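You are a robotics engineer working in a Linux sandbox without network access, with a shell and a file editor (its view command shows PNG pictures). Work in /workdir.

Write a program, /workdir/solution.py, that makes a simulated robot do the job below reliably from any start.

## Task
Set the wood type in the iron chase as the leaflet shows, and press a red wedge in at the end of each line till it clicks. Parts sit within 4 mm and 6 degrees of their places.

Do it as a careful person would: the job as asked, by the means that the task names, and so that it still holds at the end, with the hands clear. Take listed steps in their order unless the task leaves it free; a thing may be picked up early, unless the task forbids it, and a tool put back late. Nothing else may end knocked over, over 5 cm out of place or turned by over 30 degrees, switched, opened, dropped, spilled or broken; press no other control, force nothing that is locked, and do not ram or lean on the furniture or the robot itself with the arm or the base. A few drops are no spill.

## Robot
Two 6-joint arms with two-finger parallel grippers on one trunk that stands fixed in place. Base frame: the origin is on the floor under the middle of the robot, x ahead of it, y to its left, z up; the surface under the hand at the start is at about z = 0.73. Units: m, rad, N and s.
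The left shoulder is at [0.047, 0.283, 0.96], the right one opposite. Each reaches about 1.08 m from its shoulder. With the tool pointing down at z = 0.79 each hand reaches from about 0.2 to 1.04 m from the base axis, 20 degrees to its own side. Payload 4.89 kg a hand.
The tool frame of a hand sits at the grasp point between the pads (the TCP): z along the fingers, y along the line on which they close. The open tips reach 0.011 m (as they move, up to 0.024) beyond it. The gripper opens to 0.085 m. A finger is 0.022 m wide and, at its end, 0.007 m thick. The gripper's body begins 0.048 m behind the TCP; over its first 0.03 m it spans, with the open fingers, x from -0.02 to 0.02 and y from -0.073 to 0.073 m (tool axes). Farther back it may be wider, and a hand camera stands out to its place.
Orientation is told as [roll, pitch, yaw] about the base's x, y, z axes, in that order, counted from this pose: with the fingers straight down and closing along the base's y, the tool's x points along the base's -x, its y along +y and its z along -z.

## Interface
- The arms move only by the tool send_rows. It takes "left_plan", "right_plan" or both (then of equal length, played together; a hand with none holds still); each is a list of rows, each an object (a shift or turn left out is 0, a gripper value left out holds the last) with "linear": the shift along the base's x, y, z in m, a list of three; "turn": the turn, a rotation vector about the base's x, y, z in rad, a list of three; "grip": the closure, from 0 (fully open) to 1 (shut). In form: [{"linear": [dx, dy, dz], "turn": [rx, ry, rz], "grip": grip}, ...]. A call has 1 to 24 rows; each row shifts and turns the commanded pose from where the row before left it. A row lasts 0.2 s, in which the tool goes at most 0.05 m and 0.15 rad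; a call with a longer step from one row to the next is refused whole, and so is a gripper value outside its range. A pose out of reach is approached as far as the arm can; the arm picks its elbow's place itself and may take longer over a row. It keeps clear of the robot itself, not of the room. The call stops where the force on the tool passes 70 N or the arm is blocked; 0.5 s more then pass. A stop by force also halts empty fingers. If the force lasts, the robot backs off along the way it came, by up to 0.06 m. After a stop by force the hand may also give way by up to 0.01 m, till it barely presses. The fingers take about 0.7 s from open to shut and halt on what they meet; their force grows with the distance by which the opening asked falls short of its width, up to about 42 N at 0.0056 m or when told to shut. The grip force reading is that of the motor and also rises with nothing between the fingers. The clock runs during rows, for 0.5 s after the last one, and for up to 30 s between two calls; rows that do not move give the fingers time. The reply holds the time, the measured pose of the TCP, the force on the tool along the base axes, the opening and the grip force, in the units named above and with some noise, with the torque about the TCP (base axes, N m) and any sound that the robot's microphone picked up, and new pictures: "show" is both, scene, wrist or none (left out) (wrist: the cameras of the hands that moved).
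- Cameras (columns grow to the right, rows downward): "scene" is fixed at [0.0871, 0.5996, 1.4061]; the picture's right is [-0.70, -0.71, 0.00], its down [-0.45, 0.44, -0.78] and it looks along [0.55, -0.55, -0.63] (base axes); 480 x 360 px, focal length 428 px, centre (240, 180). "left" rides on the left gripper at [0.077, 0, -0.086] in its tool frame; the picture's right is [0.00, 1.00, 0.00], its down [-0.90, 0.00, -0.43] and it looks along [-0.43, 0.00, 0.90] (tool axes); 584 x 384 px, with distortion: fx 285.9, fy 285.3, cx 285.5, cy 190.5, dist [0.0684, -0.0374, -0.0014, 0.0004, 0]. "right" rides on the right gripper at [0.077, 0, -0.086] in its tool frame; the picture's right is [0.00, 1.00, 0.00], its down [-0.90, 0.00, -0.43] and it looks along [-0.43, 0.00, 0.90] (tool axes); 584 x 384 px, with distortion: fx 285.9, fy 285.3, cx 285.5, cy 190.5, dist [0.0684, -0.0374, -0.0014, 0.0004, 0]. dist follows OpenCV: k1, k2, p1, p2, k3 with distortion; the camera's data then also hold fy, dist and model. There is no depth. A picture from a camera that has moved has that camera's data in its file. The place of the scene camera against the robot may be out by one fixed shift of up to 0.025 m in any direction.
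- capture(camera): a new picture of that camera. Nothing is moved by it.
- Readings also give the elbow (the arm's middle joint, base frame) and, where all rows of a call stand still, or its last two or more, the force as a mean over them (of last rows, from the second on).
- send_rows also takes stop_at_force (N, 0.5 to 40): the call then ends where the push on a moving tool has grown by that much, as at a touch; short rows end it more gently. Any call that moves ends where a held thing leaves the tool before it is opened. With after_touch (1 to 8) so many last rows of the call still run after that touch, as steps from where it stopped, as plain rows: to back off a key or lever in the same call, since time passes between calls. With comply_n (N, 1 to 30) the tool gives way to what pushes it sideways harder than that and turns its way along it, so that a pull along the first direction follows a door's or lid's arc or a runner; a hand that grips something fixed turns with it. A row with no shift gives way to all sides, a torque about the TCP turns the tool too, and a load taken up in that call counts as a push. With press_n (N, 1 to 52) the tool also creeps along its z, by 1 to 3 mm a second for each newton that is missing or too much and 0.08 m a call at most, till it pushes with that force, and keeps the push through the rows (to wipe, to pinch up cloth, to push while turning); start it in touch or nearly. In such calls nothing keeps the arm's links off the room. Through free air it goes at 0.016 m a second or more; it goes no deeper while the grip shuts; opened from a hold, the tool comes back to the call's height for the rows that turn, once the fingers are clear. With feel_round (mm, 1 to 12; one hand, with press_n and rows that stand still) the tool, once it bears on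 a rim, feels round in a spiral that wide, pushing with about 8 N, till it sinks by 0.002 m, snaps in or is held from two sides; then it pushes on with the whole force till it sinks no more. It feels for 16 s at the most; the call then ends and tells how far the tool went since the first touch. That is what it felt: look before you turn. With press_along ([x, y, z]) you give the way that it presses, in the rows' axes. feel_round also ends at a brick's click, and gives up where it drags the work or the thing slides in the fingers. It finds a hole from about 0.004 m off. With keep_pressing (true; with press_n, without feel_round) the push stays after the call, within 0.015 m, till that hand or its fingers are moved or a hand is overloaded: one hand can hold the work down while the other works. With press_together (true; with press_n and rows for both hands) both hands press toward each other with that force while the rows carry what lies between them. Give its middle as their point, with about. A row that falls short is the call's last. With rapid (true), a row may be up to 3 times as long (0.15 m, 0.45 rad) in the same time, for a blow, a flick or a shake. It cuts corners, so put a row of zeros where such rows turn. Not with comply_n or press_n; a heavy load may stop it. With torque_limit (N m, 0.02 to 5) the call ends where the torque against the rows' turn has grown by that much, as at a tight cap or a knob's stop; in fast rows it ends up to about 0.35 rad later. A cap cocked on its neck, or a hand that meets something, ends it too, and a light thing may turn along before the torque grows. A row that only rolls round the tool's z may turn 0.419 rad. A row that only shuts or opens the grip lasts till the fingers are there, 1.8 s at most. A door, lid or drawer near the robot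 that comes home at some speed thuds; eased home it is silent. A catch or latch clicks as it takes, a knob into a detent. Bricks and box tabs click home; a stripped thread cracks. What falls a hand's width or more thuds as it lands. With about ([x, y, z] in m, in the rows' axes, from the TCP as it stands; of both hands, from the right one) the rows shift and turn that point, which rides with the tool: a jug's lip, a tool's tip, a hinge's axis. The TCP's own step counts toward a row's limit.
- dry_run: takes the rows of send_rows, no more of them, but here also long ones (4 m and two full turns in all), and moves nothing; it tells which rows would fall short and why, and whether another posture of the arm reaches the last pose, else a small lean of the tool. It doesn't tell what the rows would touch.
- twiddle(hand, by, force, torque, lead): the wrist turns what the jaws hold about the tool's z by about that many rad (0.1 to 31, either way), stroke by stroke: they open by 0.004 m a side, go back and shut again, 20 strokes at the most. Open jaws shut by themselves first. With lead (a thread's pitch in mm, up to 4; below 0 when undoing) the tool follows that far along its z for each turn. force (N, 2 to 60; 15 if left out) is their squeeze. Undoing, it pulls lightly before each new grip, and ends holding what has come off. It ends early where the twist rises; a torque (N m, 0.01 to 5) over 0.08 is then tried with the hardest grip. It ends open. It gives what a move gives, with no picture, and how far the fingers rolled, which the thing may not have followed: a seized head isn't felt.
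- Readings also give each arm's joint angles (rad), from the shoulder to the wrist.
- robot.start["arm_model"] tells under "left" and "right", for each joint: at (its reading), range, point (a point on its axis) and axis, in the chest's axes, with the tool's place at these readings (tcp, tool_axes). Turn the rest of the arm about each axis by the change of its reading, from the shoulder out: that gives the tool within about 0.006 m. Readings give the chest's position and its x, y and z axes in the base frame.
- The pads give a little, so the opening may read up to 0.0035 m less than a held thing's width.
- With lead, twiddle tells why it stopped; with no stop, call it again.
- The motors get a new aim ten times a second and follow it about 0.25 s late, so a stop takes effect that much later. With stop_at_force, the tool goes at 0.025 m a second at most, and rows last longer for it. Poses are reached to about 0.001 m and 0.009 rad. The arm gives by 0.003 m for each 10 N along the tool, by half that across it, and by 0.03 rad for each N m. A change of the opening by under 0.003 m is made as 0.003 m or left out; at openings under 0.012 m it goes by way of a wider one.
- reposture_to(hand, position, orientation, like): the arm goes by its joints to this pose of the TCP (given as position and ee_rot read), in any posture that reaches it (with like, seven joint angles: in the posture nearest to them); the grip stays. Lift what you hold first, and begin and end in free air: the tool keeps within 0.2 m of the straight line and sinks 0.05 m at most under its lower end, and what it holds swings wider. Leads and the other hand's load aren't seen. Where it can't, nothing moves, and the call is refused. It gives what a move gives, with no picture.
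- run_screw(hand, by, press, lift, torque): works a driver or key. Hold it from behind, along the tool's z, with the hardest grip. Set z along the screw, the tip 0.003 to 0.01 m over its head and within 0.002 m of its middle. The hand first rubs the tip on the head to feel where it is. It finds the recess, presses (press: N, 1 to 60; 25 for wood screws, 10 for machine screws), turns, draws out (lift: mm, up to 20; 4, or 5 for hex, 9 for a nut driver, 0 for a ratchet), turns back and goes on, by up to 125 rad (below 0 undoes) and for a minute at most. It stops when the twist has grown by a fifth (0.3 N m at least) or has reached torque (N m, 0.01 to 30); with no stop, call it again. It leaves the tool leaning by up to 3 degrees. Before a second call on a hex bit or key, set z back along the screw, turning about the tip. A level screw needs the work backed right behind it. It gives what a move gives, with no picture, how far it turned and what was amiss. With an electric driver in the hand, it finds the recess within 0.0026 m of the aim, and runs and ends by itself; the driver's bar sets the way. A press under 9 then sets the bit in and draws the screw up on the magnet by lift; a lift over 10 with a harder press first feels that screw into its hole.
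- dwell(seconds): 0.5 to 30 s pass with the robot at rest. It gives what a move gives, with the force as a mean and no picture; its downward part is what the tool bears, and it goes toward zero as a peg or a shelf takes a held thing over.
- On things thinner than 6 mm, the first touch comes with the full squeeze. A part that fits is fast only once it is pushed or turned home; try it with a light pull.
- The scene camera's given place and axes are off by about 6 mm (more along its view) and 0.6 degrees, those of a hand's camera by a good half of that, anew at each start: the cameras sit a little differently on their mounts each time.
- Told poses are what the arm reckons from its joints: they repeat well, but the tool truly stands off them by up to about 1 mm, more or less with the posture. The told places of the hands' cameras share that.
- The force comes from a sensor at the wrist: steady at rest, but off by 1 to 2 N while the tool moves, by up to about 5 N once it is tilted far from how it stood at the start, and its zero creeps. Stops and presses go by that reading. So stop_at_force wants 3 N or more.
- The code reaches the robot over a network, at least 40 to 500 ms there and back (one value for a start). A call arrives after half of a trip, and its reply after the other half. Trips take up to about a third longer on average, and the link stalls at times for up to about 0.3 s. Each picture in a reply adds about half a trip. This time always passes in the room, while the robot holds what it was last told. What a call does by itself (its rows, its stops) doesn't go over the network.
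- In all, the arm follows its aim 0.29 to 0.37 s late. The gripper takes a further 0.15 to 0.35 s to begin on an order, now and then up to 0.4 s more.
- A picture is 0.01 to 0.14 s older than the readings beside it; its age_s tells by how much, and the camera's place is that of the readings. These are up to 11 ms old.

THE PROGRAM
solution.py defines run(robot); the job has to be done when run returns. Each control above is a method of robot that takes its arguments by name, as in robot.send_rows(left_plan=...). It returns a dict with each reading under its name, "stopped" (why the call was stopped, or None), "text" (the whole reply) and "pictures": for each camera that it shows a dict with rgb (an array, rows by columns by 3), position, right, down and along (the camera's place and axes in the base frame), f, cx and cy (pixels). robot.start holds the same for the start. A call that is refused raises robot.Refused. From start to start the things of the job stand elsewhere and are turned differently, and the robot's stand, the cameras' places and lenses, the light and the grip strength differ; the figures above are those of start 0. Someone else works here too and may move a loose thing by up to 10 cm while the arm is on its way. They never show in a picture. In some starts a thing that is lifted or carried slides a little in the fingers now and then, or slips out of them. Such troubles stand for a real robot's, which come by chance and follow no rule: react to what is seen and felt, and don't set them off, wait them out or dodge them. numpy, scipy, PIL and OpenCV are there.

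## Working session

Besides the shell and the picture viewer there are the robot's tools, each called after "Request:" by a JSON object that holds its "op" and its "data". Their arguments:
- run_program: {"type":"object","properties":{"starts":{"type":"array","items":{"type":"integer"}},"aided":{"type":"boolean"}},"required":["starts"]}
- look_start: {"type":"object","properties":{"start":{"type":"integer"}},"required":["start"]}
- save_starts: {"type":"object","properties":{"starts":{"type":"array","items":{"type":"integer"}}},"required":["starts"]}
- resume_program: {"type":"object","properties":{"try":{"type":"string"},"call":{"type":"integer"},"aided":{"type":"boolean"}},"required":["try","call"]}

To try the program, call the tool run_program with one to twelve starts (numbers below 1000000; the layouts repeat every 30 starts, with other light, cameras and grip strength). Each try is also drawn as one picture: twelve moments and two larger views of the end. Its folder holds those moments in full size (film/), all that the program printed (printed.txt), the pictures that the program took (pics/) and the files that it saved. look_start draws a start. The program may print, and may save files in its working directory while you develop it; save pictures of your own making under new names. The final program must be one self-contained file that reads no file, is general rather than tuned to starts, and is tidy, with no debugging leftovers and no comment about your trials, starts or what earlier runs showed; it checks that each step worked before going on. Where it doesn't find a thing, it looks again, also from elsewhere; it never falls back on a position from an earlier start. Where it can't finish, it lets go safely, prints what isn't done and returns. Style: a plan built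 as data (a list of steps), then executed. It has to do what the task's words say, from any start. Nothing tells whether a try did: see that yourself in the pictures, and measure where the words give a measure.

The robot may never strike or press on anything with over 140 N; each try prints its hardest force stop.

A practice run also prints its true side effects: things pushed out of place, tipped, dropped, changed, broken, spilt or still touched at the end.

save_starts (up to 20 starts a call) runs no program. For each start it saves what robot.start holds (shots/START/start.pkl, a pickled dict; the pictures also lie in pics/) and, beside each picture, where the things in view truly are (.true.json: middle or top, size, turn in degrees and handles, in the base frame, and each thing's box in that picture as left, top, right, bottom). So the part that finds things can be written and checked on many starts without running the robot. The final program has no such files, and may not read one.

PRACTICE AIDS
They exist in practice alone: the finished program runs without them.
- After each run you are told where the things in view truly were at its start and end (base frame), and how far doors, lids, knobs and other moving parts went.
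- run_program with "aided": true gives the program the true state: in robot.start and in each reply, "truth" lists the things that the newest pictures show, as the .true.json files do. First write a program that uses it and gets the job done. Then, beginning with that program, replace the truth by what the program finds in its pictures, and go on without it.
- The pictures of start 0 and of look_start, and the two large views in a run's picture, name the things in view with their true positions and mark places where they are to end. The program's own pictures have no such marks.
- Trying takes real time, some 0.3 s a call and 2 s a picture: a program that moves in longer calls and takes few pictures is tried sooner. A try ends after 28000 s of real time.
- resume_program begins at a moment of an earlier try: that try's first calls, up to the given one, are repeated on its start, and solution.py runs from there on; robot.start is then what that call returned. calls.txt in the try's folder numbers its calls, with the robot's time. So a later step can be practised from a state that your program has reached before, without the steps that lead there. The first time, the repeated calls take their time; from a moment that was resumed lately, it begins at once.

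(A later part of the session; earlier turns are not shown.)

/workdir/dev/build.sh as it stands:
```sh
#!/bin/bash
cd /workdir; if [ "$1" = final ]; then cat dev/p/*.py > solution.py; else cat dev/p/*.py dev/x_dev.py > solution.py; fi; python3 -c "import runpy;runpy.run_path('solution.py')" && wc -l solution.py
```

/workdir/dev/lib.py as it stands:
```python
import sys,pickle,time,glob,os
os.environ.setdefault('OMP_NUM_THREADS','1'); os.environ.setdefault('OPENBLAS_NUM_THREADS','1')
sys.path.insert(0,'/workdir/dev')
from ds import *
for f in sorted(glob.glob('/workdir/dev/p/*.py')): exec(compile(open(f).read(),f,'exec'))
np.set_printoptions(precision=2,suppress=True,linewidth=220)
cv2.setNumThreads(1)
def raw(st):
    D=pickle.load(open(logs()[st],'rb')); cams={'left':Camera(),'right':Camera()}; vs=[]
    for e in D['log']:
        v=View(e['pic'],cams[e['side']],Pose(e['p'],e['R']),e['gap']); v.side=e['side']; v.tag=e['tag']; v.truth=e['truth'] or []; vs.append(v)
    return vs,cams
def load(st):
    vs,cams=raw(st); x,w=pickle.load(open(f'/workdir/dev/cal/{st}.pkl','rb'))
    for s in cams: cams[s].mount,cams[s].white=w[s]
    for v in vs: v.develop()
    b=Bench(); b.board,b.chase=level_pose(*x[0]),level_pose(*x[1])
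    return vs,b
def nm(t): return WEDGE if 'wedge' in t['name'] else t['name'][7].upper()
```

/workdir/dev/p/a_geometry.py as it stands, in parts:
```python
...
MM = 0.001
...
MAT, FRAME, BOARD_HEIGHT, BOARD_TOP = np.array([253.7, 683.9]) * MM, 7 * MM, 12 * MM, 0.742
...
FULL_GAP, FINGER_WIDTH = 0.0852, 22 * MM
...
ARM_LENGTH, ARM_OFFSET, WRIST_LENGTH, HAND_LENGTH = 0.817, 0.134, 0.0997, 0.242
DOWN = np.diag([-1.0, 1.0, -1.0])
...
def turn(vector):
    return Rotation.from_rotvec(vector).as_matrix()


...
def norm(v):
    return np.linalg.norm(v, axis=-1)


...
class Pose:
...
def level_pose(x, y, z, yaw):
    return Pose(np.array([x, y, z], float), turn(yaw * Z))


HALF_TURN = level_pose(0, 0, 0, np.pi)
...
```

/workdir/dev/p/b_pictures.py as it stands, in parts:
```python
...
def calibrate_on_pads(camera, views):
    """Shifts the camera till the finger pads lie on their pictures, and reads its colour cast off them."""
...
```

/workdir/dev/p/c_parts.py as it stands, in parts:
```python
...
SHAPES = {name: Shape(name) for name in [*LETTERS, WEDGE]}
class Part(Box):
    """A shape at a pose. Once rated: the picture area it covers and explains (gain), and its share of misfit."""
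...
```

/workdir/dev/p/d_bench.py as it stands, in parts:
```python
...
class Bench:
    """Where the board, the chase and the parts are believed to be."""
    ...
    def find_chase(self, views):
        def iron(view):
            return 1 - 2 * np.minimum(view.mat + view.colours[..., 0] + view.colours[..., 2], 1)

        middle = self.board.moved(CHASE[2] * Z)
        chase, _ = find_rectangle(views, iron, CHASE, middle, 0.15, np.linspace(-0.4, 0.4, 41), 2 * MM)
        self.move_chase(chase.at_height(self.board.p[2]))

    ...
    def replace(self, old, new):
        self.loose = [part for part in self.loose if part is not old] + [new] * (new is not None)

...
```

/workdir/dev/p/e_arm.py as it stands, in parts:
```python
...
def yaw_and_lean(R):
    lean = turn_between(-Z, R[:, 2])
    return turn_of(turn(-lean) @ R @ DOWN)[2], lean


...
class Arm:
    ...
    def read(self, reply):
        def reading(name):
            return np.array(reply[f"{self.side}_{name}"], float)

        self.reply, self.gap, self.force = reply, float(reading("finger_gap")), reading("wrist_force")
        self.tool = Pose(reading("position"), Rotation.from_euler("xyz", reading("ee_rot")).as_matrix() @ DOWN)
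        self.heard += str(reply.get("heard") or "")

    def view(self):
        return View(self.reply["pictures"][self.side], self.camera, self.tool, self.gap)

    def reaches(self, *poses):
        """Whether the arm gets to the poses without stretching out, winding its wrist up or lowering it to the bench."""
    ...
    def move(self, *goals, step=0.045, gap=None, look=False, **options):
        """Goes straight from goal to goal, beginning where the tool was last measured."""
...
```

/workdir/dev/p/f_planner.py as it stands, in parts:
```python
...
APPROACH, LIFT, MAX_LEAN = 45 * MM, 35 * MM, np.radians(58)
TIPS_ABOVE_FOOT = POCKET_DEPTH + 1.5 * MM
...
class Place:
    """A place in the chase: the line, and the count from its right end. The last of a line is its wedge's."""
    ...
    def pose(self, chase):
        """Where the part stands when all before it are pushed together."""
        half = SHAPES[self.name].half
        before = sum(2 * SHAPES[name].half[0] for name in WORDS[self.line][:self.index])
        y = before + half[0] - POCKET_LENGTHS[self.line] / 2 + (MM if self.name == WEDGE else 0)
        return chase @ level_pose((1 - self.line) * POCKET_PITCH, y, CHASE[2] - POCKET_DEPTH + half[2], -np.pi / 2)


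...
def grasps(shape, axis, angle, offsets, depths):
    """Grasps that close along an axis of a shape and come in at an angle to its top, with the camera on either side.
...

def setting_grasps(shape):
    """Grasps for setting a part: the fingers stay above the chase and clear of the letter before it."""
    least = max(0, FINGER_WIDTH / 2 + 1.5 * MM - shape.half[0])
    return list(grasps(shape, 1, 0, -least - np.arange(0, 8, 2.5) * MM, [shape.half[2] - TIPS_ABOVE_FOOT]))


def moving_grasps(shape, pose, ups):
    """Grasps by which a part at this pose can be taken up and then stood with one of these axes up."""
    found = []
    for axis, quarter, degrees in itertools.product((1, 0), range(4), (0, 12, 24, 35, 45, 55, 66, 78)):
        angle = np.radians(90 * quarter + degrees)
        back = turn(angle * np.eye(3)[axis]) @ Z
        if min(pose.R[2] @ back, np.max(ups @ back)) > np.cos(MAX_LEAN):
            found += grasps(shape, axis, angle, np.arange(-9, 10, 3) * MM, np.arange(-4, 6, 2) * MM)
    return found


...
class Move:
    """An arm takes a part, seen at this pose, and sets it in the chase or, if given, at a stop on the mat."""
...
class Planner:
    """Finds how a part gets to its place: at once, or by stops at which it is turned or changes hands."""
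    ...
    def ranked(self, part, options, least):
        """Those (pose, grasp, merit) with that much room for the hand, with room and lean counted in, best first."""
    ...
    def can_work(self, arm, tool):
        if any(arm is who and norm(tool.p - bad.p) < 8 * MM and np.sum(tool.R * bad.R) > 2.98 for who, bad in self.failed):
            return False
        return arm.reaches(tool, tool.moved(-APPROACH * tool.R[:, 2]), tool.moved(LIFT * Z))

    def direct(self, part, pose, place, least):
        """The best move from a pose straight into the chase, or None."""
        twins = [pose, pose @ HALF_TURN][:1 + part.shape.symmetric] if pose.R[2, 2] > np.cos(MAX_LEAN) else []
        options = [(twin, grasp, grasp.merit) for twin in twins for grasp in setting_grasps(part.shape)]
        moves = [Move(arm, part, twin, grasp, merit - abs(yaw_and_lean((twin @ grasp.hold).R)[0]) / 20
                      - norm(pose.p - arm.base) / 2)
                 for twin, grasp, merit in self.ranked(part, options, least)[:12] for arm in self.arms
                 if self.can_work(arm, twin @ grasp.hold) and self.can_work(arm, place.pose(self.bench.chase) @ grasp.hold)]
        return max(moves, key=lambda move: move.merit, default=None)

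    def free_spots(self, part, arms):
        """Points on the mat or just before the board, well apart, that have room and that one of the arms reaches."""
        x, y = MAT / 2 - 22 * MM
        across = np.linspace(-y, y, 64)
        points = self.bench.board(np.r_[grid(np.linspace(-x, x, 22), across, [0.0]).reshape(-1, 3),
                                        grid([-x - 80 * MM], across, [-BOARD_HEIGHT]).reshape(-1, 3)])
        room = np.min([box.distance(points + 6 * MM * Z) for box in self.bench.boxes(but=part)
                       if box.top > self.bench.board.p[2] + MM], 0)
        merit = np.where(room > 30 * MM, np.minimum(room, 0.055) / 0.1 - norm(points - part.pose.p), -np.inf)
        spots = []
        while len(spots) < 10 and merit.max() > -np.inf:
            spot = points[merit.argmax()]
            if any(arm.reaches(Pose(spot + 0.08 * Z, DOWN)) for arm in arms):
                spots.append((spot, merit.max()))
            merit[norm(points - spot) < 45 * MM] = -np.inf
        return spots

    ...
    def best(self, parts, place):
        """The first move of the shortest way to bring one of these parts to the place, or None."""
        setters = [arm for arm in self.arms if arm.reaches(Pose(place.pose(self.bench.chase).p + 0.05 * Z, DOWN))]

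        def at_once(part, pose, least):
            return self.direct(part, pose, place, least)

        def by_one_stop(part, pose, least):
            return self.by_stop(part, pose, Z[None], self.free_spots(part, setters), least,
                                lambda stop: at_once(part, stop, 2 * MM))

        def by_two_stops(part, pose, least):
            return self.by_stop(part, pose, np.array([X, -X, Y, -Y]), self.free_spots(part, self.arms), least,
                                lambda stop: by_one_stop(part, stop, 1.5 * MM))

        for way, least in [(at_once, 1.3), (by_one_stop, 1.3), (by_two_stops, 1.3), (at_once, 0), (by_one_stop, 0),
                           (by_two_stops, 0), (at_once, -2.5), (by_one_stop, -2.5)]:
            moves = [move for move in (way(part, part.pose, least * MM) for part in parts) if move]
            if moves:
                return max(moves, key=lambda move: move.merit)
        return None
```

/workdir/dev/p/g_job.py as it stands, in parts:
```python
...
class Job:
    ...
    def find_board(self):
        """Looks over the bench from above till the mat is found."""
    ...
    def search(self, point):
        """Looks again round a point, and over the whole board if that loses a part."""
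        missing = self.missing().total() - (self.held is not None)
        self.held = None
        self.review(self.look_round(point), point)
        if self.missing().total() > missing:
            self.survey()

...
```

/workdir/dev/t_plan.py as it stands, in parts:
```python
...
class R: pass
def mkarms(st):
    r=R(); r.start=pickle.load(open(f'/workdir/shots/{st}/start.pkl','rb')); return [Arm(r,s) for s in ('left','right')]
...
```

View /tmp/a.png

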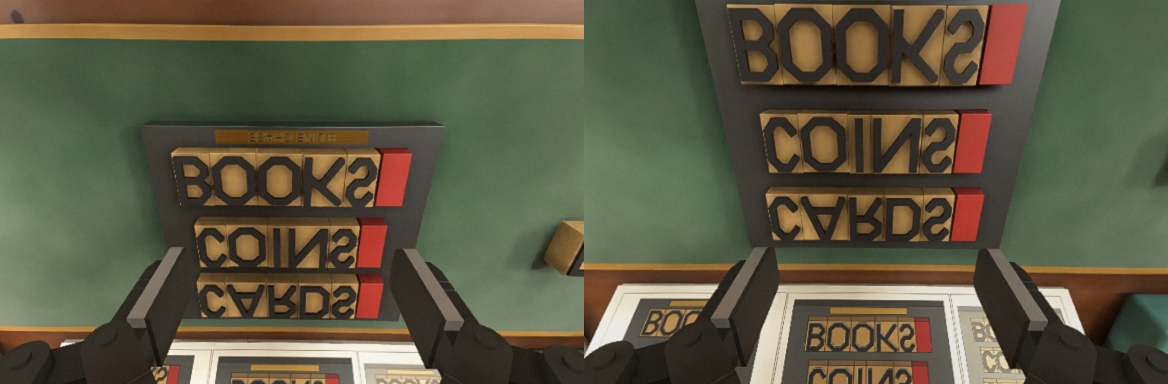

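```bash
cd /workdir/dev; cat t_plan.py; cat > t_8.py <<'EOF'
exec(open('t_plan.py').read().split('for st in')[0])
EOF
```

```text
from lib import *
class R: pass
def mkarms(st):
    r=R(); r.start=pickle.load(open(f'/workdir/shots/{st}/start.pkl','rb')); return [Arm(r,s) for s in ('left','right')]
def dm(m):
    t=m.pose@m.grasp.hold; y,l=yaw_and_lean(t.R); s=f"{m.arm.side[0]}{'y' if m.grasp.width>.0375 else 'x'} lean{np.degrees(norm(l)):.0f}"
    if m.stop: y,l=yaw_and_lean((m.stop@m.grasp.hold).R); s+=f"->{np.degrees(norm(l)):.0f} up{Part(m.part.shape,m.stop).up.astype(int)}"
    return s
if __name__=='__main__':
  for st in map(int,sys.argv[1:]):
    vs,b=load(st); b.loose=[Part(SHAPES[n],Pose(p,R_)) for n,p,R_,_ in pickle.load(open(f'cal/{st}_parts.pkl','rb'))]
    pl=Planner(b,mkarms(st)); out=[]; T0=time.time()
    for place in [Place(l,i) for l in range(3) for i in range(5)]+[Place(l,5) for l in range(3)]:
        seq=[]
        for k in range(5):
            t0=time.time(); m=pl.best([p for p in b.loose if p.name==place.name],place); dt=time.time()-t0
            if not m: seq.append('NONE'); break
            c=clearances(b.boxes(but=m.part),[m.pose@m.grasp.hold],[m.grasp.boxes])[0]
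            if m.stop or c<0.0025 or seq or m.part.tilt>.1: seq.append(f'{np.degrees(m.part.tilt):.0f}deg '+dm(m)+f' c{c*1000:.1f} {dt:.1f}s')
            if m.stop: b.replace(m.part,Part(m.part.shape,m.stop))
            else: b.replace(m.part,None); b.seated[place]=Part(m.part.shape,place.pose(b.chase)); break
        if seq: out.append(f'   {place.name}: '+' ; '.join(seq))
    print(st,'%.0fs'%(time.time()-T0)); print('\n'.join(out))
```

```bash
cd /workdir/dev; cat > t_8.py <<'EOF'
from t_plan import *
st=8
vs,b=load(st); b.loose=[Part(SHAPES[n],Pose(p,R_)) for n,p,R_,_ in pickle.load(open(f'cal/{st}_parts.pkl','rb'))]
pl=Planner(b,mkarms(st)); place=Place(0,0); print(b.board.p,b.board.yaw,b.chase.p,place.pose(b.chase).p)
for p in b.loose: print(p.name,(p.pose.p*1000).round(),round(np.degrees(p.tilt)),round(np.degrees(p.pose.yaw)))
setters=[a for a in pl.arms if a.reaches(Pose(place.pose(b.chase).p+.05*Z,DOWN))]; print([a.side for a in setters])
for a in pl.arms:
  print(a.side,[pl.can_work(a,place.pose(b.chase)@g.hold) for g in setting_grasps(SHAPES['C'])])
for part in [p for p in b.loose if p.name=='C']:
    print('C',part.pose.p)
    print(' direct',pl.direct(part,part.pose,place,0.0013))
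    print(' spots',[(s*1000).round() for s,_ in pl.free_spots(part,setters)])
EOF
python3 t_8.py
```

```text
[0.83 0.12 0.74] -6.311032397623249e-06 [0.84 0.13 0.74] [0.9  0.06 0.76]
A [785. 305. 753.] 0 3
D [849. 307. 753.] 0 -109
O [855. -30. 753.] 0 -88
K [855. -78. 753.] 0 97
E [855. 348. 753.] 0 -91
R [929. 416. 753.] 0 -93
C [930. -98. 753.] 0 -87
O [928. -19. 753.] 0 83
C [ 819. -154.  753.] 0 -71
S [930. 348. 753.] 0 86
B [794. 437. 753.] 0 179
S [ 739. -145.  753.] 0 -117
wedge [738. 403. 752.] 0 122
wedge [ 708. -199.  752.] 0 -34
S [ 762. -203.  753.] 0 114
O [951. 266. 753.] 0 -2
wedge [ 824. -220.  752.] 0 -124
I [732. 302. 753.] 0 2
N [ 963. -154.  753.] 0 96
[]
left [False, False, False, False, False, False, False, False, False, False, False, False, False, False, False, False]
right [False, False, False, False, False, False, False, False, False, False, False, False, False, False, False, False]
C [ 0.93 -0.1   0.75]
 direct None
 spots []
C [ 0.82 -0.15  0.75]
 direct None
 spots []
```

```bash
cd /workdir/dev; cat > t_8.py <<'EOF'
from t_plan import *
np.set_printoptions(precision=3)
import json
for st in range(30):
    try: s=pickle.load(open(f'/workdir/shots/{st}/start.pkl','rb'))
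    except Exception as e: print(st,'no'); continue
    A=mkarms(st); print(st,A[0].base,A[1].base,s['chest position'],np.round(s['chest axes'],3)[0], A[0].home.p, A[1].home.p)
s=pickle.load(open(f'/workdir/shots/8/start.pkl','rb')); print(s['arm_model']['left'])
EOF
python3 t_8.py
```

```text
0 [0.06 0.42 0.96] [ 0.06 -0.42  0.96] [0.0001, -0.0001, 0.9599] [ 1. -0.  0.] [0.623 0.233 1.027] [ 0.562 -0.356  1.072]
1 [0.06 0.42 0.96] [ 0.06 -0.42  0.96] [0.0001, -0.0, 0.96] [1. 0. 0.] [0.619 0.13  0.989] [ 0.534 -0.3    1.008]
2 [0.06 0.42 0.96] [ 0.06 -0.42  0.96] [0.0001, 0.0001, 0.96] [ 1. -0.  0.] [0.538 0.157 1.059] [ 0.658 -0.461  1.007]
3 [0.06 0.42 0.96] [ 0.06 -0.42  0.96] [-0.0001, 0.0, 0.9601] [ 1. -0.  0.] [0.591 0.08  1.024] [ 0.585 -0.323  1.077]
4 [0.06 0.42 0.96] [ 0.06 -0.42  0.96] [0.0, -0.0001, 0.96] [ 1. -0.  0.] [0.609 0.238 1.025] [ 0.698 -0.245  1.018]
5 [0.06 0.42 0.96] [ 0.06 -0.42  0.96] [-0.0, 0.0001, 0.96] [ 1. -0.  0.] [0.635 0.206 1.031] [ 0.591 -0.305  1.028]
6 [0.06 0.42 0.96] [ 0.06 -0.42  0.96] [0.0001, -0.0, 0.9599] [1. 0. 0.] [0.551 0.1   1.037] [ 0.519 -0.41   1.085]
7 [0.06 0.42 0.96] [ 0.06 -0.42  0.96] [-0.0, 0.0001, 0.9601] [ 1. -0.  0.] [0.522 0.204 1.058] [ 0.696 -0.29   1.038]
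8 [0.06 0.42 0.96] [ 0.06 -0.42  0.96] [0.0001, -0.0, 0.9601] [ 1. -0.  0.] [0.589 0.196 1.032] [ 0.635 -0.325  0.992]
9 [0.06 0.42 0.96] [ 0.06 -0.42  0.96] [0.0, -0.0, 0.9601] [ 1. -0.  0.] [0.581 0.229 1.087] [ 0.519 -0.211  1.038]
10 [0.06 0.42 0.96] [ 0.06 -0.42  0.96] [-0.0001, -0.0001, 0.9599] [ 1. -0.  0.] [0.598 0.137 1.081] [ 0.593 -0.33   1.066]
11 [0.06 0.42 0.96] [ 0.06 -0.42  0.96] [0.0, 0.0001, 0.96] [ 1. -0.  0.] [0.685 0.295 1.066] [ 0.59  -0.271  0.997]
12 [0.06 0.42 0.96] [ 0.06 -0.42  0.96] [-0.0001, 0.0001, 0.9602] [ 1. -0.  0.] [0.628 0.23  1.021] [ 0.497 -0.259  1.042]
13 [0.06 0.42 0.96] [ 0.06 -0.42  0.96] [-0.0, -0.0, 0.96] [ 1. -0.  0.] [0.639 0.288 1.031] [ 0.683 -0.309  0.999]
14 [0.06 0.42 0.96] [ 0.06 -0.42  0.96] [-0.0001, -0.0001, 0.9602] [ 1. -0.  0.] [0.526 0.335 1.027] [ 0.545 -0.131  1.06 ]
15 [0.06 0.42 0.96] [ 0.06 -0.42  0.96] [-0.0001, -0.0001, 0.9599] [ 1. -0.  0.] [0.555 0.236 1.074] [ 0.584 -0.315  1.05 ]
16 [0.06 0.42 0.96] [ 0.06 -0.42  0.96] [0.0001, 0.0, 0.9599] [1. 0. 0.] [0.554 0.083 0.997] [ 0.639 -0.398  1.011]
17 [0.06 0.42 0.96] [ 0.06 -0.42  0.96] [0.0001, -0.0001, 0.96] [1. 0. 0.] [0.687 0.242 1.021] [ 0.585 -0.26   0.981]
18 [0.06 0.42 0.96] [ 0.06 -0.42  0.96] [0.0, 0.0001, 0.9599] [1. 0. 0.] [0.551 0.107 1.086] [ 0.532 -0.446  1.061]
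19 [0.06 0.42 0.96] [ 0.06 -0.42  0.96] [0.0001, -0.0001, 0.96] [1. 0. 0.] [0.544 0.134 1.006] [ 0.531 -0.306  1.056]
20 [0.06 0.42 0.96] [ 0.06 -0.42  0.96] [0.0, 0.0001, 0.9597] [ 1. -0.  0.] [0.522 0.205 1.049] [ 0.627 -0.229  1.011]
21 [0.06 0.42 0.96] [ 0.06 -0.42  0.96] [-0.0, -0.0001, 0.96] [ 1. -0.  0.] [0.535 0.168 1.089] [ 0.569 -0.215  1.061]
22 [0.06 0.42 0.96] [ 0.06 -0.42  0.96] [-0.0002, -0.0, 0.9599] [ 1. -0.  0.] [0.527 0.192 1.047] [ 0.702 -0.379  1.051]
23 [0.06 0.42 0.96] [ 0.06 -0.42  0.96] [-0.0002, 0.0001, 0.9602] [ 1. -0.  0.] [0.553 0.089 1.042] [ 0.643 -0.484  0.992]
24 [0.06 0.42 0.96] [ 0.06 -0.42  0.96] [-0.0, -0.0, 0.96] [1. 0. 0.] [0.608 0.141 1.012] [ 0.529 -0.307  1.004]
25 [0.06 0.42 0.96] [ 0.06 -0.42  0.96] [-0.0001, 0.0001, 0.96] [ 1. -0.  0.] [0.548 0.119 1.017] [ 0.679 -0.432  1.086]
26 [0.06 0.42 0.96] [ 0.06 -0.42  0.96] [0.0, 0.0, 0.9602] [1. 0. 0.] [0.54  0.151 0.998] [ 0.55  -0.347  1.087]
27 [0.06 0.42 0.96] [ 0.06 -0.42  0.96] [0.0001, 0.0, 0.9599] [ 1. -0.  0.] [0.556 0.224 1.033] [ 0.579 -0.236  0.999]
28 [0.06 0.42 0.96] [ 0.06 -0.42  0.96] [-0.0001, 0.0, 0.9602] [1. 0. 0.] [0.554 0.084 1.051] [ 0.545 -0.364  1.042]
29 [0.06 0.42 0.96] [ 0.06 -0.42  0.96] [-0.0, -0.0, 0.96] [1. 0. 0.] [0.674 0.275 1.047] [ 0.536 -0.358  1.033]
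{'at': [0.16511, 0.18937, 0.0, 1.64846, 1.83783, 1.5708, 0.16493], 'range': [[-2.96706, 2.96706], [-1.65806, 1.95477], [0.0, 0.0], [0.03491, 2.86234], [-1.15192, 4.76475], [-2.96706, 2.96706], [-3.05433, 3.05433]], 'point': [[0.06, 0.42, 0.0], [0.0373, 0.2839, 0.0], [0.0373, 0.2839, 0.0], [0.1377, 0.3999, 0.4174], [0.5107, 0.3378, 0.314], [0.4898, 0.2125, 0.314], [0.5885, 0.1961, 0.214]], 'axis': [[0.0, 0.0, -1.0], [0.1643, 0.9864, 0.0], [0.0, 0.0, 0.0], [0.1643, 0.9864, 0.0], [-0.1643, -0.9864, 0.0], [0.9864, -0.1643, 0.0], [0.0, 0.0, 1.0]], 'slides': [False, False, False, False, False, False, False], 'tcp': [0.5885, 0.1961, 0.0719], 'tool_axes': [[-1.0, 0.0002, 0.0], [0.0002, 1.0, 0.0], [0.0, 0.0, -1.0]]}
```

```bash
cd /workdir/dev; cat > t_8.py <<'EOF'
from t_plan import *
np.set_printoptions(precision=3)
for st in range(30):
    A=mkarms(st); vs=[a.view() for a in A]
    for a,v in zip(A,vs): calibrate_on_pads(a.camera,[v])
    b=Bench()
    if b.find_board(vs,level_pose(0.7,0,BOARD_TOP,0),0.5,0.6,5*MM):
        b.find_chase(vs)
        def need(a,p):
            out=(p-a.base)[:2]; r=np.sqrt(out@out-ARM_OFFSET**2)-WRIST_LENGTH; return np.hypot(r,0.828+.242-.96)
        print(st,b.board.p[:2],round(b.board.yaw,3),b.chase.p[:2],round(b.chase.yaw,3),'worst %.3f'%max(min(need(a,Place(l,i).pose(b.chase).p) for a in A) for l in range(3) for i in range(6)))
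    else: print(st,'none')
EOF
python3 t_8.py
```

```text
0 [0.735 0.125] 0.0 [0.743 0.127] 0.0 worst 0.716
1 [0.735 0.125] 0.0 [0.741 0.125] 0.0 worst 0.715
2 [0.785 0.075] 0.0 [0.801 0.075] 0.0 worst 0.792
3 [0.685 0.12 ] 0.0 [0.693 0.122] 0.0 worst 0.674
4 [0.685 0.225] 0.0 [0.693 0.225] 0.0 worst 0.632
5 [0.685 0.175] 0.0 [0.695 0.175] 0.0 worst 0.653
6 [0.635 0.075] 0.0 [0.643 0.075] 0.0 worst 0.654
7 [0.835 0.22 ] 0.0 [0.835 0.222] 0.0 worst 0.767
8 [0.83  0.125] 0.0 [0.836 0.125] 0.0 worst 0.802
9 none
10 [0.735 0.12 ] 0.0 [0.741 0.12 ] 0.0 worst 0.718
11 [0.73  0.125] 0.0 [0.742 0.127] 0.0 worst 0.716
12 [0.69  0.225] 0.0 [0.696 0.225] 0.0 worst 0.635
13 [0.685 0.175] 0.0 [0.691 0.175] 0.0 worst 0.649
14 [0.685 0.225] 0.0 [0.693 0.221] 0.0 worst 0.633
15 [0.835 0.17 ] 0.0 [0.843 0.174] 0.0 worst 0.790
16 [0.785 0.075] 0.0 [0.787 0.075] 0.0 worst 0.779
17 [0.68  0.175] 0.0 [0.692 0.175] 0.0 worst 0.650
18 [0.68 0.02] 0.0 [0.692 0.022] 0.0 worst 0.695
19 [0.68 0.13] 0.0 [0.692 0.128] 0.0 worst 0.670
20 [0.785 0.225] 0.0 [0.791 0.225] 0.0 worst 0.724
21 [0.735 0.22 ] 0.0 [0.741 0.222] 0.0 worst 0.678
22 [0.73  0.175] 0.0 [0.738 0.175] 0.0 worst 0.692
23 [0.635 0.025] 0.0 [0.643 0.025] 0.0 worst 0.655
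24 [0.735 0.075] 0.0 [0.743 0.075] 0.0 worst 0.740
25 [0.78  0.075] 0.0 [0.79  0.079] 0.0 worst 0.780
26 [0.735 0.12 ] 0.0 [0.739 0.122] 0.0 worst 0.715
27 none
28 [0.635 0.025] 0.0 [0.643 0.027] 0.0 worst 0.656
29 [0.73  0.125] 0.0 [0.74  0.125] 0.0 worst 0.715
```

```bash
cd /workdir; python3 - <<'EOF'
p='dev/p/f_planner.py'; s=open(p).read()
a=s.index('def setting_grasps'); b=s.index('def moving_grasps')
s=s[:a]+'''def setting_grasps(shape):
    """Grasps for setting a part: the fingers stay above the chase and clear of the letter before it.

    Those that lean along the line are for places at the end of an arm's reach."""
    for angle, shift in itertools.product((0, -0.15, 0.15, -0.28), np.arange(0, 8, 2.5) * MM):
        x = min(0, shape.half[0] - FINGER_WIDTH / 2 - 1.5 * MM - max(angle, 0) * shape.half[2]) - shift
        z = TIPS_ABOVE_FOOT - shape.half[2] + abs(angle) * FINGER_WIDTH / 2
        offset, _, rise = turn(-angle * Y) @ (x, 0, z)
        for grasp in grasps(shape, 1, angle, [offset], [-rise]):
            grasp.merit -= 4 * abs(angle)
            yield grasp


'''+s[b:]
a=s.index('    def direct('); b=s.index('    def free_spots')
s=s[:a]+'''    def direct(self, part, pose, setters, least):
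        """The best move from a pose straight into the chase, given the arms that can set it by each grasp, or None."""
        twins = [pose, pose @ HALF_TURN][:1 + part.shape.symmetric] if pose.R[2, 2] > np.cos(MAX_LEAN) else []
        options = [(twin, grasp, grasp.merit) for twin in twins for grasp, arms in setters.items() if arms]
        moves = (Move(arm, part, twin, grasp, merit - abs(yaw_and_lean((twin @ grasp.hold).R)[0]) / 20
                      - norm(pose.p - arm.base) / 2)
                 for twin, grasp, merit in self.ranked(part, options, least) for arm in setters[grasp]
                 if self.can_work(arm, twin @ grasp.hold))
        return max(itertools.islice(moves, 12), key=lambda move: move.merit, default=None)

'''+s[b:]
s=s.replace('''        setters = [arm for arm in self.arms if arm.reaches(Pose(place.pose(self.bench.chase).p + 0.05 * Z, DOWN))]

        def at_once(part, pose, least):
            return self.direct(part, pose, place, least)
''','''        home = place.pose(self.bench.chase)
        setters = {grasp: [arm for arm in self.arms if self.can_work(arm, home @ grasp.hold)]
                   for grasp in setting_grasps(SHAPES[place.name])}

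        def at_once(part, pose, least):
            return self.direct(part, pose, setters, least)
''')
s=s.replace('''self.free_spots(part, setters), least,''','''self.free_spots(part, set().union(*setters.values())), least,''')
open(p,'w').write(s)
EOF
cd dev; python3 t_plan.py 8 7 9 10 13 16 24 0
```

```text
8 2s
   C: 0deg rx lean12->12 up[0 0 1] c7.3 0.3s ; 0deg ry lean9 c10.0 0.0s
   N: 0deg rx lean12->12 up[0 0 1] c7.3 0.3s ; 0deg ly lean0 c10.0 0.0s
   O: 0deg ry lean24->24 up[0 0 1] c7.0 0.3s ; 0deg ly lean0 c10.0 0.0s
   wedge: 0deg ry lean0->0 up[0 0 1] c8.0 0.3s ; 0deg ly lean0 c10.0 0.0s
7 2s
   C: 0deg rx lean12->12 up[0 0 1] c7.3 0.3s ; 0deg ly lean0 c10.0 0.0s
   I: 90deg ly lean45->45 up[0 0 1] c2.4 0.1s ; 0deg ly lean0 c10.0 0.0s
   N: 25deg ry lean16->12 up[0 0 1] c9.5 0.3s ; 0deg ly lean0 c10.0 0.0s
   O: 0deg lx lean12->12 up[0 0 1] c7.3 0.3s ; 0deg ly lean0 c10.0 0.0s
9 3s
   C: 0deg rx lean24->24 up[0 0 1] c5.6 0.3s ; 0deg ly lean0 c10.0 0.0s
   I: 0deg lx lean0->0 up[0 0 1] c9.5 0.3s ; 0deg ly lean0 c10.0 0.0s
   N: 0deg ry lean0->0 up[0 0 1] c9.5 0.3s ; 0deg ly lean0 c10.0 0.0s
   O: 0deg lx lean12->12 up[0 0 1] c7.3 0.3s ; 0deg ly lean0 c10.0 0.0s
   S: 0deg ly lean24->24 up[0 0 1] c5.2 0.3s ; 0deg ly lean0 c10.0 0.0s
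   wedge: 180deg rx lean45->45 up[ 0 -1  0] c5.1 0.6s ; 90deg lx lean45->45 up[0 0 1] c10.0 0.1s ; 0deg ly lean0 c10.0 0.0s
10 2s
   D: 0deg ly lean0 c1.6 0.0s
   S: 46deg rx lean36->35 up[0 0 1] c5.3 0.3s ; 0deg ry lean0 c10.0 0.0s
   S: 90deg ly lean45->45 up[0 0 1] c4.1 0.1s ; 0deg ry lean0 c10.0 0.0s
   wedge: 90deg ly lean0->0 up[1 0 0] c4.0 0.3s ; 90deg ly lean45->45 up[0 0 1] c4.1 0.1s ; 0deg ly lean0 c10.0 0.0s
13 2s
   I: 90deg ry lean35->55 up[0 0 1] c2.3 0.1s ; 0deg ly lean0 c10.0 0.0s
   N: 90deg ry lean12->12 up[1 0 0] c1.9 0.5s ; 90deg ly lean45->45 up[0 0 1] c8.2 0.1s ; 0deg ry lean0 c10.0 0.0s
   S: 8deg ry lean8 c8.6 0.1s
   wedge: 90deg ry lean0->0 up[-1  0  0] c7.0 0.4s ; 90deg ry lean45->45 up[0 0 1] c4.1 0.1s ; 0deg ry lean0 c10.0 0.0s
16 2s
   S: 6deg ly lean15 c2.7 0.1s
   C: 90deg ry lean0->0 up[1 0 0] c4.0 0.4s ; 90deg ry lean45->45 up[0 0 1] c4.6 0.1s ; 0deg ry lean0 c10.0 0.0s
   I: 90deg ly lean0->0 up[1 0 0] c3.7 0.3s ; 90deg ly lean35->55 up[0 0 1] c2.3 0.1s ; 0deg ly lean0 c10.0 0.0s
   wedge: 90deg ry lean35->55 up[0 0 1] c4.3 0.1s ; 0deg ry lean0 c10.0 0.0s
24 1s
   S: NONE
   wedge: 90deg ry lean45->45 up[0 0 1] c4.1 0.1s ; 0deg ry lean0 c10.0 0.0s
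0 1s
   I: 0deg ly lean9 c1.8 0.0s
   N: 23deg ry lean19 c7.1 0.0s
   S: 30deg ry lean30 c4.8 0.1s
   O: 0deg ly lean16 c2.4 0.1s
   wedge: 0deg lx lean0->0 up[0 0 1] c9.3 0.3s ; 0deg ly lean0 c10.0 0.0s
```

```bash
cd /workdir; dev/build.sh; cat > dev/sum.py <<'EOF'
import sys,re,glob
# anomalies of tries: sum.py 013
for d in sorted(sum([glob.glob(f'/workdir/runs/{a}*') for a in sys.argv[1:]],[])):
    print('=====',d.split('/')[-1])
    try: L=open(d+'/dev.txt').read().split('\n')
    except Exception as e: print(e); continue
    for l in L:
        s=re.sub(r'stopped in row.*','STOP',l).replace("{'stop_at_force': ",'s').replace('  ',' ')
        m=re.search(r'misfit ([\d.]+|inf)',l); show=False
        if 'MISHAP' in l or 'TRAVEL' in l or 'cpu' in l: show=True
        elif ' stock ' in l: s=re.sub(r"'\w0:0\.[01]\d@\[[^\]]*\]y-?\d+',? ?",'.',s); show=True
        elif 'inspect' in l: show=not re.search(r' \w0:0\.[01]',l)
        elif 'PLAN' in l: show='->' in l or 'lean0 ' not in l or re.search(r'clear(-|[012]\.)',l)
        elif 'edges' in l: show=float(re.search(r'share ([\d.]+)',l)[1])<0.6
        elif m:
            v=[float(x) for x in re.findall(r'-?\d+\.\d*',l.split('shift')[1])]; show=float(m[1])>0.3 or max(map(abs,v[:3]))>2.2 or max(map(abs,v[3:]))>3.5
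        elif 'STOP' in s: show=not re.search(r's4\} want \[ ?-?0\.\d? +-\d',s)
        elif 'press_n' in l: show='snap' not in l
        elif re.search(r'thud|crack|knock',l): show=True
        if show: print(s[:230])
EOF
python3 dev/sum.py 012
```

```text
1672 solution.py
===== 012_start0
 64.0 #19 stock v17 19 - [] + [...'N24:0.05@[777, -236, 751]y-139', .......'A0:0.21@[651, 348, 754]y-110', ....'S28:0.06@[590, -213, 751]y69', ..] strays []
 103.7 #23  inspect v20 [ 777. -236. 751.] ASNw N26:0.08@[777, -236, 750]y-139
 210.7 #43  inspect v35 [ 590. -213. 751.] S S31:0.05@[590, -213, 751]y69
 423.2 #124 PLAN the I of COINS left I0:0.08@[571, 362, 742]y71 w14/24 yaw-19 lean0 clear9.5 -> [549. 363. 742.] yaw-90 lean0 up[0. 0. 1.] 0.3s
 475.4 #145 PLAN the N of COINS right N26:0.08@[777, -236, 750]y-139 w32/42 yaw-48 lean19 clear8.5 -> [ 749. -195. 754.] yaw90 lean12 up[0. 0. 1.] 0.3s
 523.6 #160 stock v66 19 - [] + [.] strays []
 654.7 #210 PLAN the O of BOOKS left O0:0.04@[847, 303, 754]y-76 w30/40 yaw14 lean0 clear9.5 -> [839. 302. 754.] yaw90 lean0 up[0. 0. 1.] 0.4s
 742.7 #244 PLAN the S of BOOKS right S31:0.05@[590, -213, 751]y69 w38/48 yaw65 lean31 clear3.8 0.0s
 844.0 #285 PLAN the wedge of BOOKS left w0:0.02@[649, 495, 740]y2 w18/28 yaw92 lean0 clear9.2 -> [649. 445. 752.] yaw90 lean0 up[0. 0. 1.] 0.3s
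 912.7 #313 cpu 42 views 103
```

Request:
{"op": "run_program", "data": {"starts": [8,10,24,3]}}

```text
start 8: the program ran to its end; ended at 1016 s after 358 calls; force stops 0; side effects: none; picture: runs/013_start8/film.png
truly, at the start (base frame, m): letter c block middle [0.819, -0.154, 0.754], turned -72.0 degrees; letter a block middle [0.784, 0.305, 0.754], turned 3.0 degrees; letter r block middle [0.929, 0.416, 0.754], turned -93.0 degrees; letter d block middle [0.848, 0.307, 0.754], turned -109.0 degrees; letter s block middle [0.761, -0.203, 0.754], turned 114.0 degrees; letter c block middle [0.929, -0.098, 0.754], turned -87.0 degrees; letter o block middle [0.927, -0.019, 0.754], turned 82.0 degrees; letter i block middle [0.732, 0.302, 0.754], turned -178.0 degrees; letter n block middle [0.963, -0.154, 0.754], turned -86.0 degrees; letter s block middle [0.929, 0.348, 0.754], turned -94.0 degrees; letter b block middle [0.794, 0.437, 0.754], turned 178.0 degrees; letter o block middle [0.95, 0.266, 0.754], turned -3.0 degrees; letter o block middle [0.854, -0.03, 0.754], turned -88.0 degrees; letter k block middle [0.854, -0.078, 0.754], turned 97.0 degrees; letter s block middle [0.739, -0.145, 0.754], turned -116.0 degrees; red wedge middle [0.738, 0.403, 0.752], turned -59.0 degrees
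truly, at the end (base frame, m): letter c block middle [0.898, 0.061, 0.76], turned -90.0 degrees; letter a block middle [0.898, 0.089, 0.76], turned -90.0 degrees; letter r block middle [0.898, 0.118, 0.76], turned -90.0 degrees; letter d block middle [0.898, 0.144, 0.76], turned -90.0 degrees; letter s block middle [0.79, 0.171, 0.76], turned 90.0 degrees; letter c block middle [0.844, 0.066, 0.76], turned -90.0 degrees; letter o block middle [0.79, 0.117, 0.76], turned 90.0 degrees; letter i block middle [0.844, 0.114, 0.76], turned 90.0 degrees; letter n block middle [0.844, 0.137, 0.76], turned 90.0 degrees; letter s block middle [0.844, 0.164, 0.76], turned 90.0 degrees; letter b block middle [0.79, 0.06, 0.76], turned -90.0 degrees; letter o block middle [0.844, 0.092, 0.76], turned 90.0 degrees; letter o block middle [0.789, 0.087, 0.76], turned -90.0 degrees; letter k block middle [0.79, 0.146, 0.76], turned -90.0 degrees; letter s block middle [0.898, 0.168, 0.76], turned -90.0 degrees; red wedge middle [0.79, 0.192, 0.758], turned -90.0 degrees
set the N of COINS: the N is not between the fingers as it should be
press in the wedge of CARDS: the left arm was stopped on its way: stopped in row 10 (left hand): the held thing left the tool; the commanded pose is now the measured one
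The three lines are set and their wedges have clicked.

start 10: the program ran to its end; ended at 1374 s after 411 calls; force stops 0; side effects: none; picture: runs/013_start10/film.png
truly, at the start (base frame, m): letter c block middle [0.655, -0.203, 0.754], turned -73.0 degrees; letter a block middle [0.603, 0.36, 0.754], turned 94.0 degrees; letter r block middle [0.829, 0.416, 0.754], turned -93.0 degrees; letter d block middle [0.756, 0.3, 0.754], turned -90.0 degrees; letter s block middle [0.576, -0.124, 0.74], turned 23.0 degrees; letter c block middle [0.829, -0.098, 0.754], turned -87.0 degrees; letter o block middle [0.829, -0.03, 0.754], turned -91.0 degrees; letter i block middle [0.56, 0.271, 0.742], turned -91.0 degrees; letter n block middle [0.839, -0.215, 0.754], turned -174.0 degrees; letter s block middle [0.829, 0.348, 0.754], turned -94.0 degrees; letter b block middle [0.754, 0.416, 0.754], turned -89.0 degrees; letter o block middle [0.808, 0.286, 0.754], turned 178.0 degrees; letter o block middle [0.754, -0.03, 0.754], turned -88.0 degrees; letter k block middle [0.72, -0.098, 0.754], turned -29.0 degrees; letter s block middle [0.736, -0.236, 0.751], turned -143.0 degrees; red wedge middle [0.682, 0.492, 0.739], turned -95.0 degrees
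truly, at the end (base frame, m): letter c block middle [0.798, 0.061, 0.76], turned -90.0 degrees; letter a block middle [0.798, 0.089, 0.76], turned -90.0 degrees; letter r block middle [0.798, 0.118, 0.76], turned -90.0 degrees; letter d block middle [0.798, 0.144, 0.76], turned -90.0 degrees; letter s block middle [0.576, -0.124, 0.74], turned 23.0 degrees; letter c block middle [0.744, 0.066, 0.76], turned -90.0 degrees; letter o block middle [0.689, 0.117, 0.76], turned -90.0 degrees; letter i block middle [0.743, 0.115, 0.76], turned -90.0 degrees; letter n block middle [0.744, 0.137, 0.76], turned -90.0 degrees; letter s block middle [0.797, 0.169, 0.76], turned 90.0 degrees; letter b block middle [0.69, 0.06, 0.76], turned -90.0 degrees; letter o block middle [0.744, 0.093, 0.76], turned -90.0 degrees; letter o block middle [0.689, 0.087, 0.76], turned -90.0 degrees; letter k block middle [0.689, 0.146, 0.76], turned -90.0 degrees; letter s block middle [0.743, 0.164, 0.76], turned 90.0 degrees; red wedge middle [0.682, 0.492, 0.739], turned -95.0 degrees
set the S of BOOKS: there is no S that a hand can take
set the S of BOOKS: there is no S that a hand can take
set the S of BOOKS: there is no S that a hand can take
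set the S of BOOKS: there is no S that a hand can take
set the S of BOOKS: there is no S that a hand can take
set the S of BOOKS: there is no S that a hand can take
set the S of BOOKS: there is no S that a hand can take
set the S of BOOKS: there is no S that a hand can take
set the S of BOOKS: there is no S that a hand can take
set the S of BOOKS: there is no S that a hand can take
Not done: set the S of BOOKS; press in the wedge of CARDS; press in the wedge of COINS; press in the wedge of BOOKS; check the finished forme

start 24: the program ran to its end; ended at 1435 s after 403 calls; force stops 0; side effects: none; picture: runs/013_start24/film.png
truly, at the start (base frame, m): letter c block middle [0.601, -0.221, 0.754], turned -106.0 degrees; letter a block middle [0.569, 0.217, 0.742], turned 150.0 degrees; letter r block middle [0.805, 0.343, 0.754], turned 94.0 degrees; letter d block middle [0.754, 0.23, 0.754], turned -88.0 degrees; letter s block middle [0.653, -0.082, 0.754], turned -8.0 degrees; letter c block middle [0.796, -0.143, 0.754], turned -36.0 degrees; letter o block middle [0.801, -0.066, 0.754], turned -112.0 degrees; letter i block middle [0.617, 0.325, 0.754], turned -163.0 degrees; letter n block middle [0.819, -0.256, 0.754], turned -69.0 degrees; letter s block middle [0.88, 0.341, 0.746], turned 178.0 degrees; letter b block middle [0.783, 0.395, 0.754], turned 79.0 degrees; letter o block middle [0.812, 0.234, 0.754], turned -12.0 degrees; letter o block middle [0.74, -0.136, 0.754], turned 157.0 degrees; letter k block middle [0.862, 0.068, 0.754], turned 5.0 degrees; letter s block middle [0.746, -0.247, 0.754], turned 164.0 degrees; red wedge middle [0.681, 0.3, 0.752], turned 79.0 degrees
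truly, at the end (base frame, m): letter c block middle [0.798, 0.012, 0.76], turned -90.0 degrees; letter a block middle [0.798, 0.039, 0.76], turned -90.0 degrees; letter r block middle [0.798, 0.069, 0.76], turned -90.0 degrees; letter d block middle [0.798, 0.095, 0.76], turned -90.0 degrees; letter s block middle [0.797, 0.119, 0.76], turned 90.0 degrees; letter c block middle [0.743, 0.017, 0.76], turned -90.0 degrees; letter o block middle [0.689, 0.037, 0.76], turned -90.0 degrees; letter i block middle [0.744, 0.065, 0.76], turned -90.0 degrees; letter n block middle [0.744, 0.088, 0.76], turned -90.0 degrees; letter s block middle [0.88, 0.341, 0.745], turned -180.0 degrees; letter b block middle [0.689, 0.01, 0.76], turned -90.0 degrees; letter o block middle [0.744, 0.043, 0.76], turned 90.0 degrees; letter o block middle [0.689, 0.067, 0.76], turned 90.0 degrees; letter k block middle [0.69, 0.096, 0.76], turned -90.0 degrees; letter s block middle [0.743, 0.114, 0.76], turned -90.0 degrees; red wedge middle [0.681, 0.3, 0.752], turned 79.0 degrees
truly, parts that move: numbering press knob turns from 0 (shut) to 18 (open) degrees: -0 at the start, -0 to -0 on the way, -0 at the end; sleeve heat sealer bar turns from 0 (shut) to 24 (open) degrees: -0 at the start, -0 to -0 on the way, -0 at the end
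set the O of COINS: the O is not where it was
set the S of BOOKS: there is no S that a hand can take
set the S of BOOKS: there is no S that a hand can take
set the S of BOOKS: there is no S that a hand can take
set the S of BOOKS: there is no S that a hand can take
set the S of BOOKS: there is no S that a hand can take
set the S of BOOKS: there is no S that a hand can take
set the S of BOOKS: there is no S that a hand can take
set the S of BOOKS: there is no S that a hand can take
set the S of BOOKS: there is no S that a hand can take
set the S of BOOKS: there is no S that a hand can take
Not done: set the S of BOOKS; press in the wedge of CARDS; press in the wedge of COINS; press in the wedge of BOOKS; check the finished forme

start 3: the program ran to its end; ended at 800 s after 295 calls; force stops 0; side effects: none; picture: runs/013_start3/film.png
truly, at the start (base frame, m): letter c block middle [0.763, -0.208, 0.754], turned -22.0 degrees; letter a block middle [0.623, 0.301, 0.754], turned 37.0 degrees; letter r block middle [0.789, 0.445, 0.754], turned 97.0 degrees; letter d block middle [0.724, 0.271, 0.754], turned 28.0 degrees; letter s block middle [0.55, -0.203, 0.754], turned -30.0 degrees; letter c block middle [0.779, -0.098, 0.754], turned -87.0 degrees; letter o block middle [0.779, -0.03, 0.754], turned -91.0 degrees; letter i block middle [0.53, 0.305, 0.742], turned -149.0 degrees; letter n block middle [0.621, -0.234, 0.75], turned -6.0 degrees; letter s block middle [0.807, 0.361, 0.754], turned -141.0 degrees; letter b block middle [0.669, 0.423, 0.754], turned -174.0 degrees; letter o block middle [0.779, 0.28, 0.754], turned -93.0 degrees; letter o block middle [0.704, -0.03, 0.754], turned -88.0 degrees; letter k block middle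 [0.721, -0.099, 0.754], turned -137.0 degrees; letter s block middle [0.551, -0.056, 0.754], turned -149.0 degrees; red wedge middle [0.643, 0.499, 0.74], turned 157.0 degrees
truly, at the end (base frame, m): letter c block middle [0.748, 0.061, 0.76], turned -90.0 degrees; letter a block middle [0.748, 0.089, 0.76], turned -90.0 degrees; letter r block middle [0.748, 0.118, 0.76], turned -90.0 degrees; letter d block middle [0.748, 0.145, 0.76], turned -91.0 degrees; letter s block middle [0.748, 0.17, 0.76], turned 90.0 degrees; letter c block middle [0.694, 0.066, 0.76], turned -90.0 degrees; letter o block middle [0.64, 0.117, 0.76], turned -90.0 degrees; letter i block middle [0.694, 0.115, 0.76], turned 90.0 degrees; letter n block middle [0.694, 0.137, 0.76], turned 90.0 degrees; letter s block middle [0.64, 0.171, 0.76], turned 90.0 degrees; letter b block middle [0.639, 0.06, 0.76], turned -90.0 degrees; letter o block middle [0.694, 0.092, 0.76], turned 90.0 degrees; letter o block middle [0.64, 0.087, 0.76], turned -90.0 degrees; letter k block middle [0.64, 0.146, 0.76], turned -90.0 degrees; letter s block middle [0.694, 0.164, 0.76], turned 90.0 degrees; red wedge middle [0.64, 0.192, 0.758], turned -90.0 degrees
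The three lines are set and their wedges have clicked.
```

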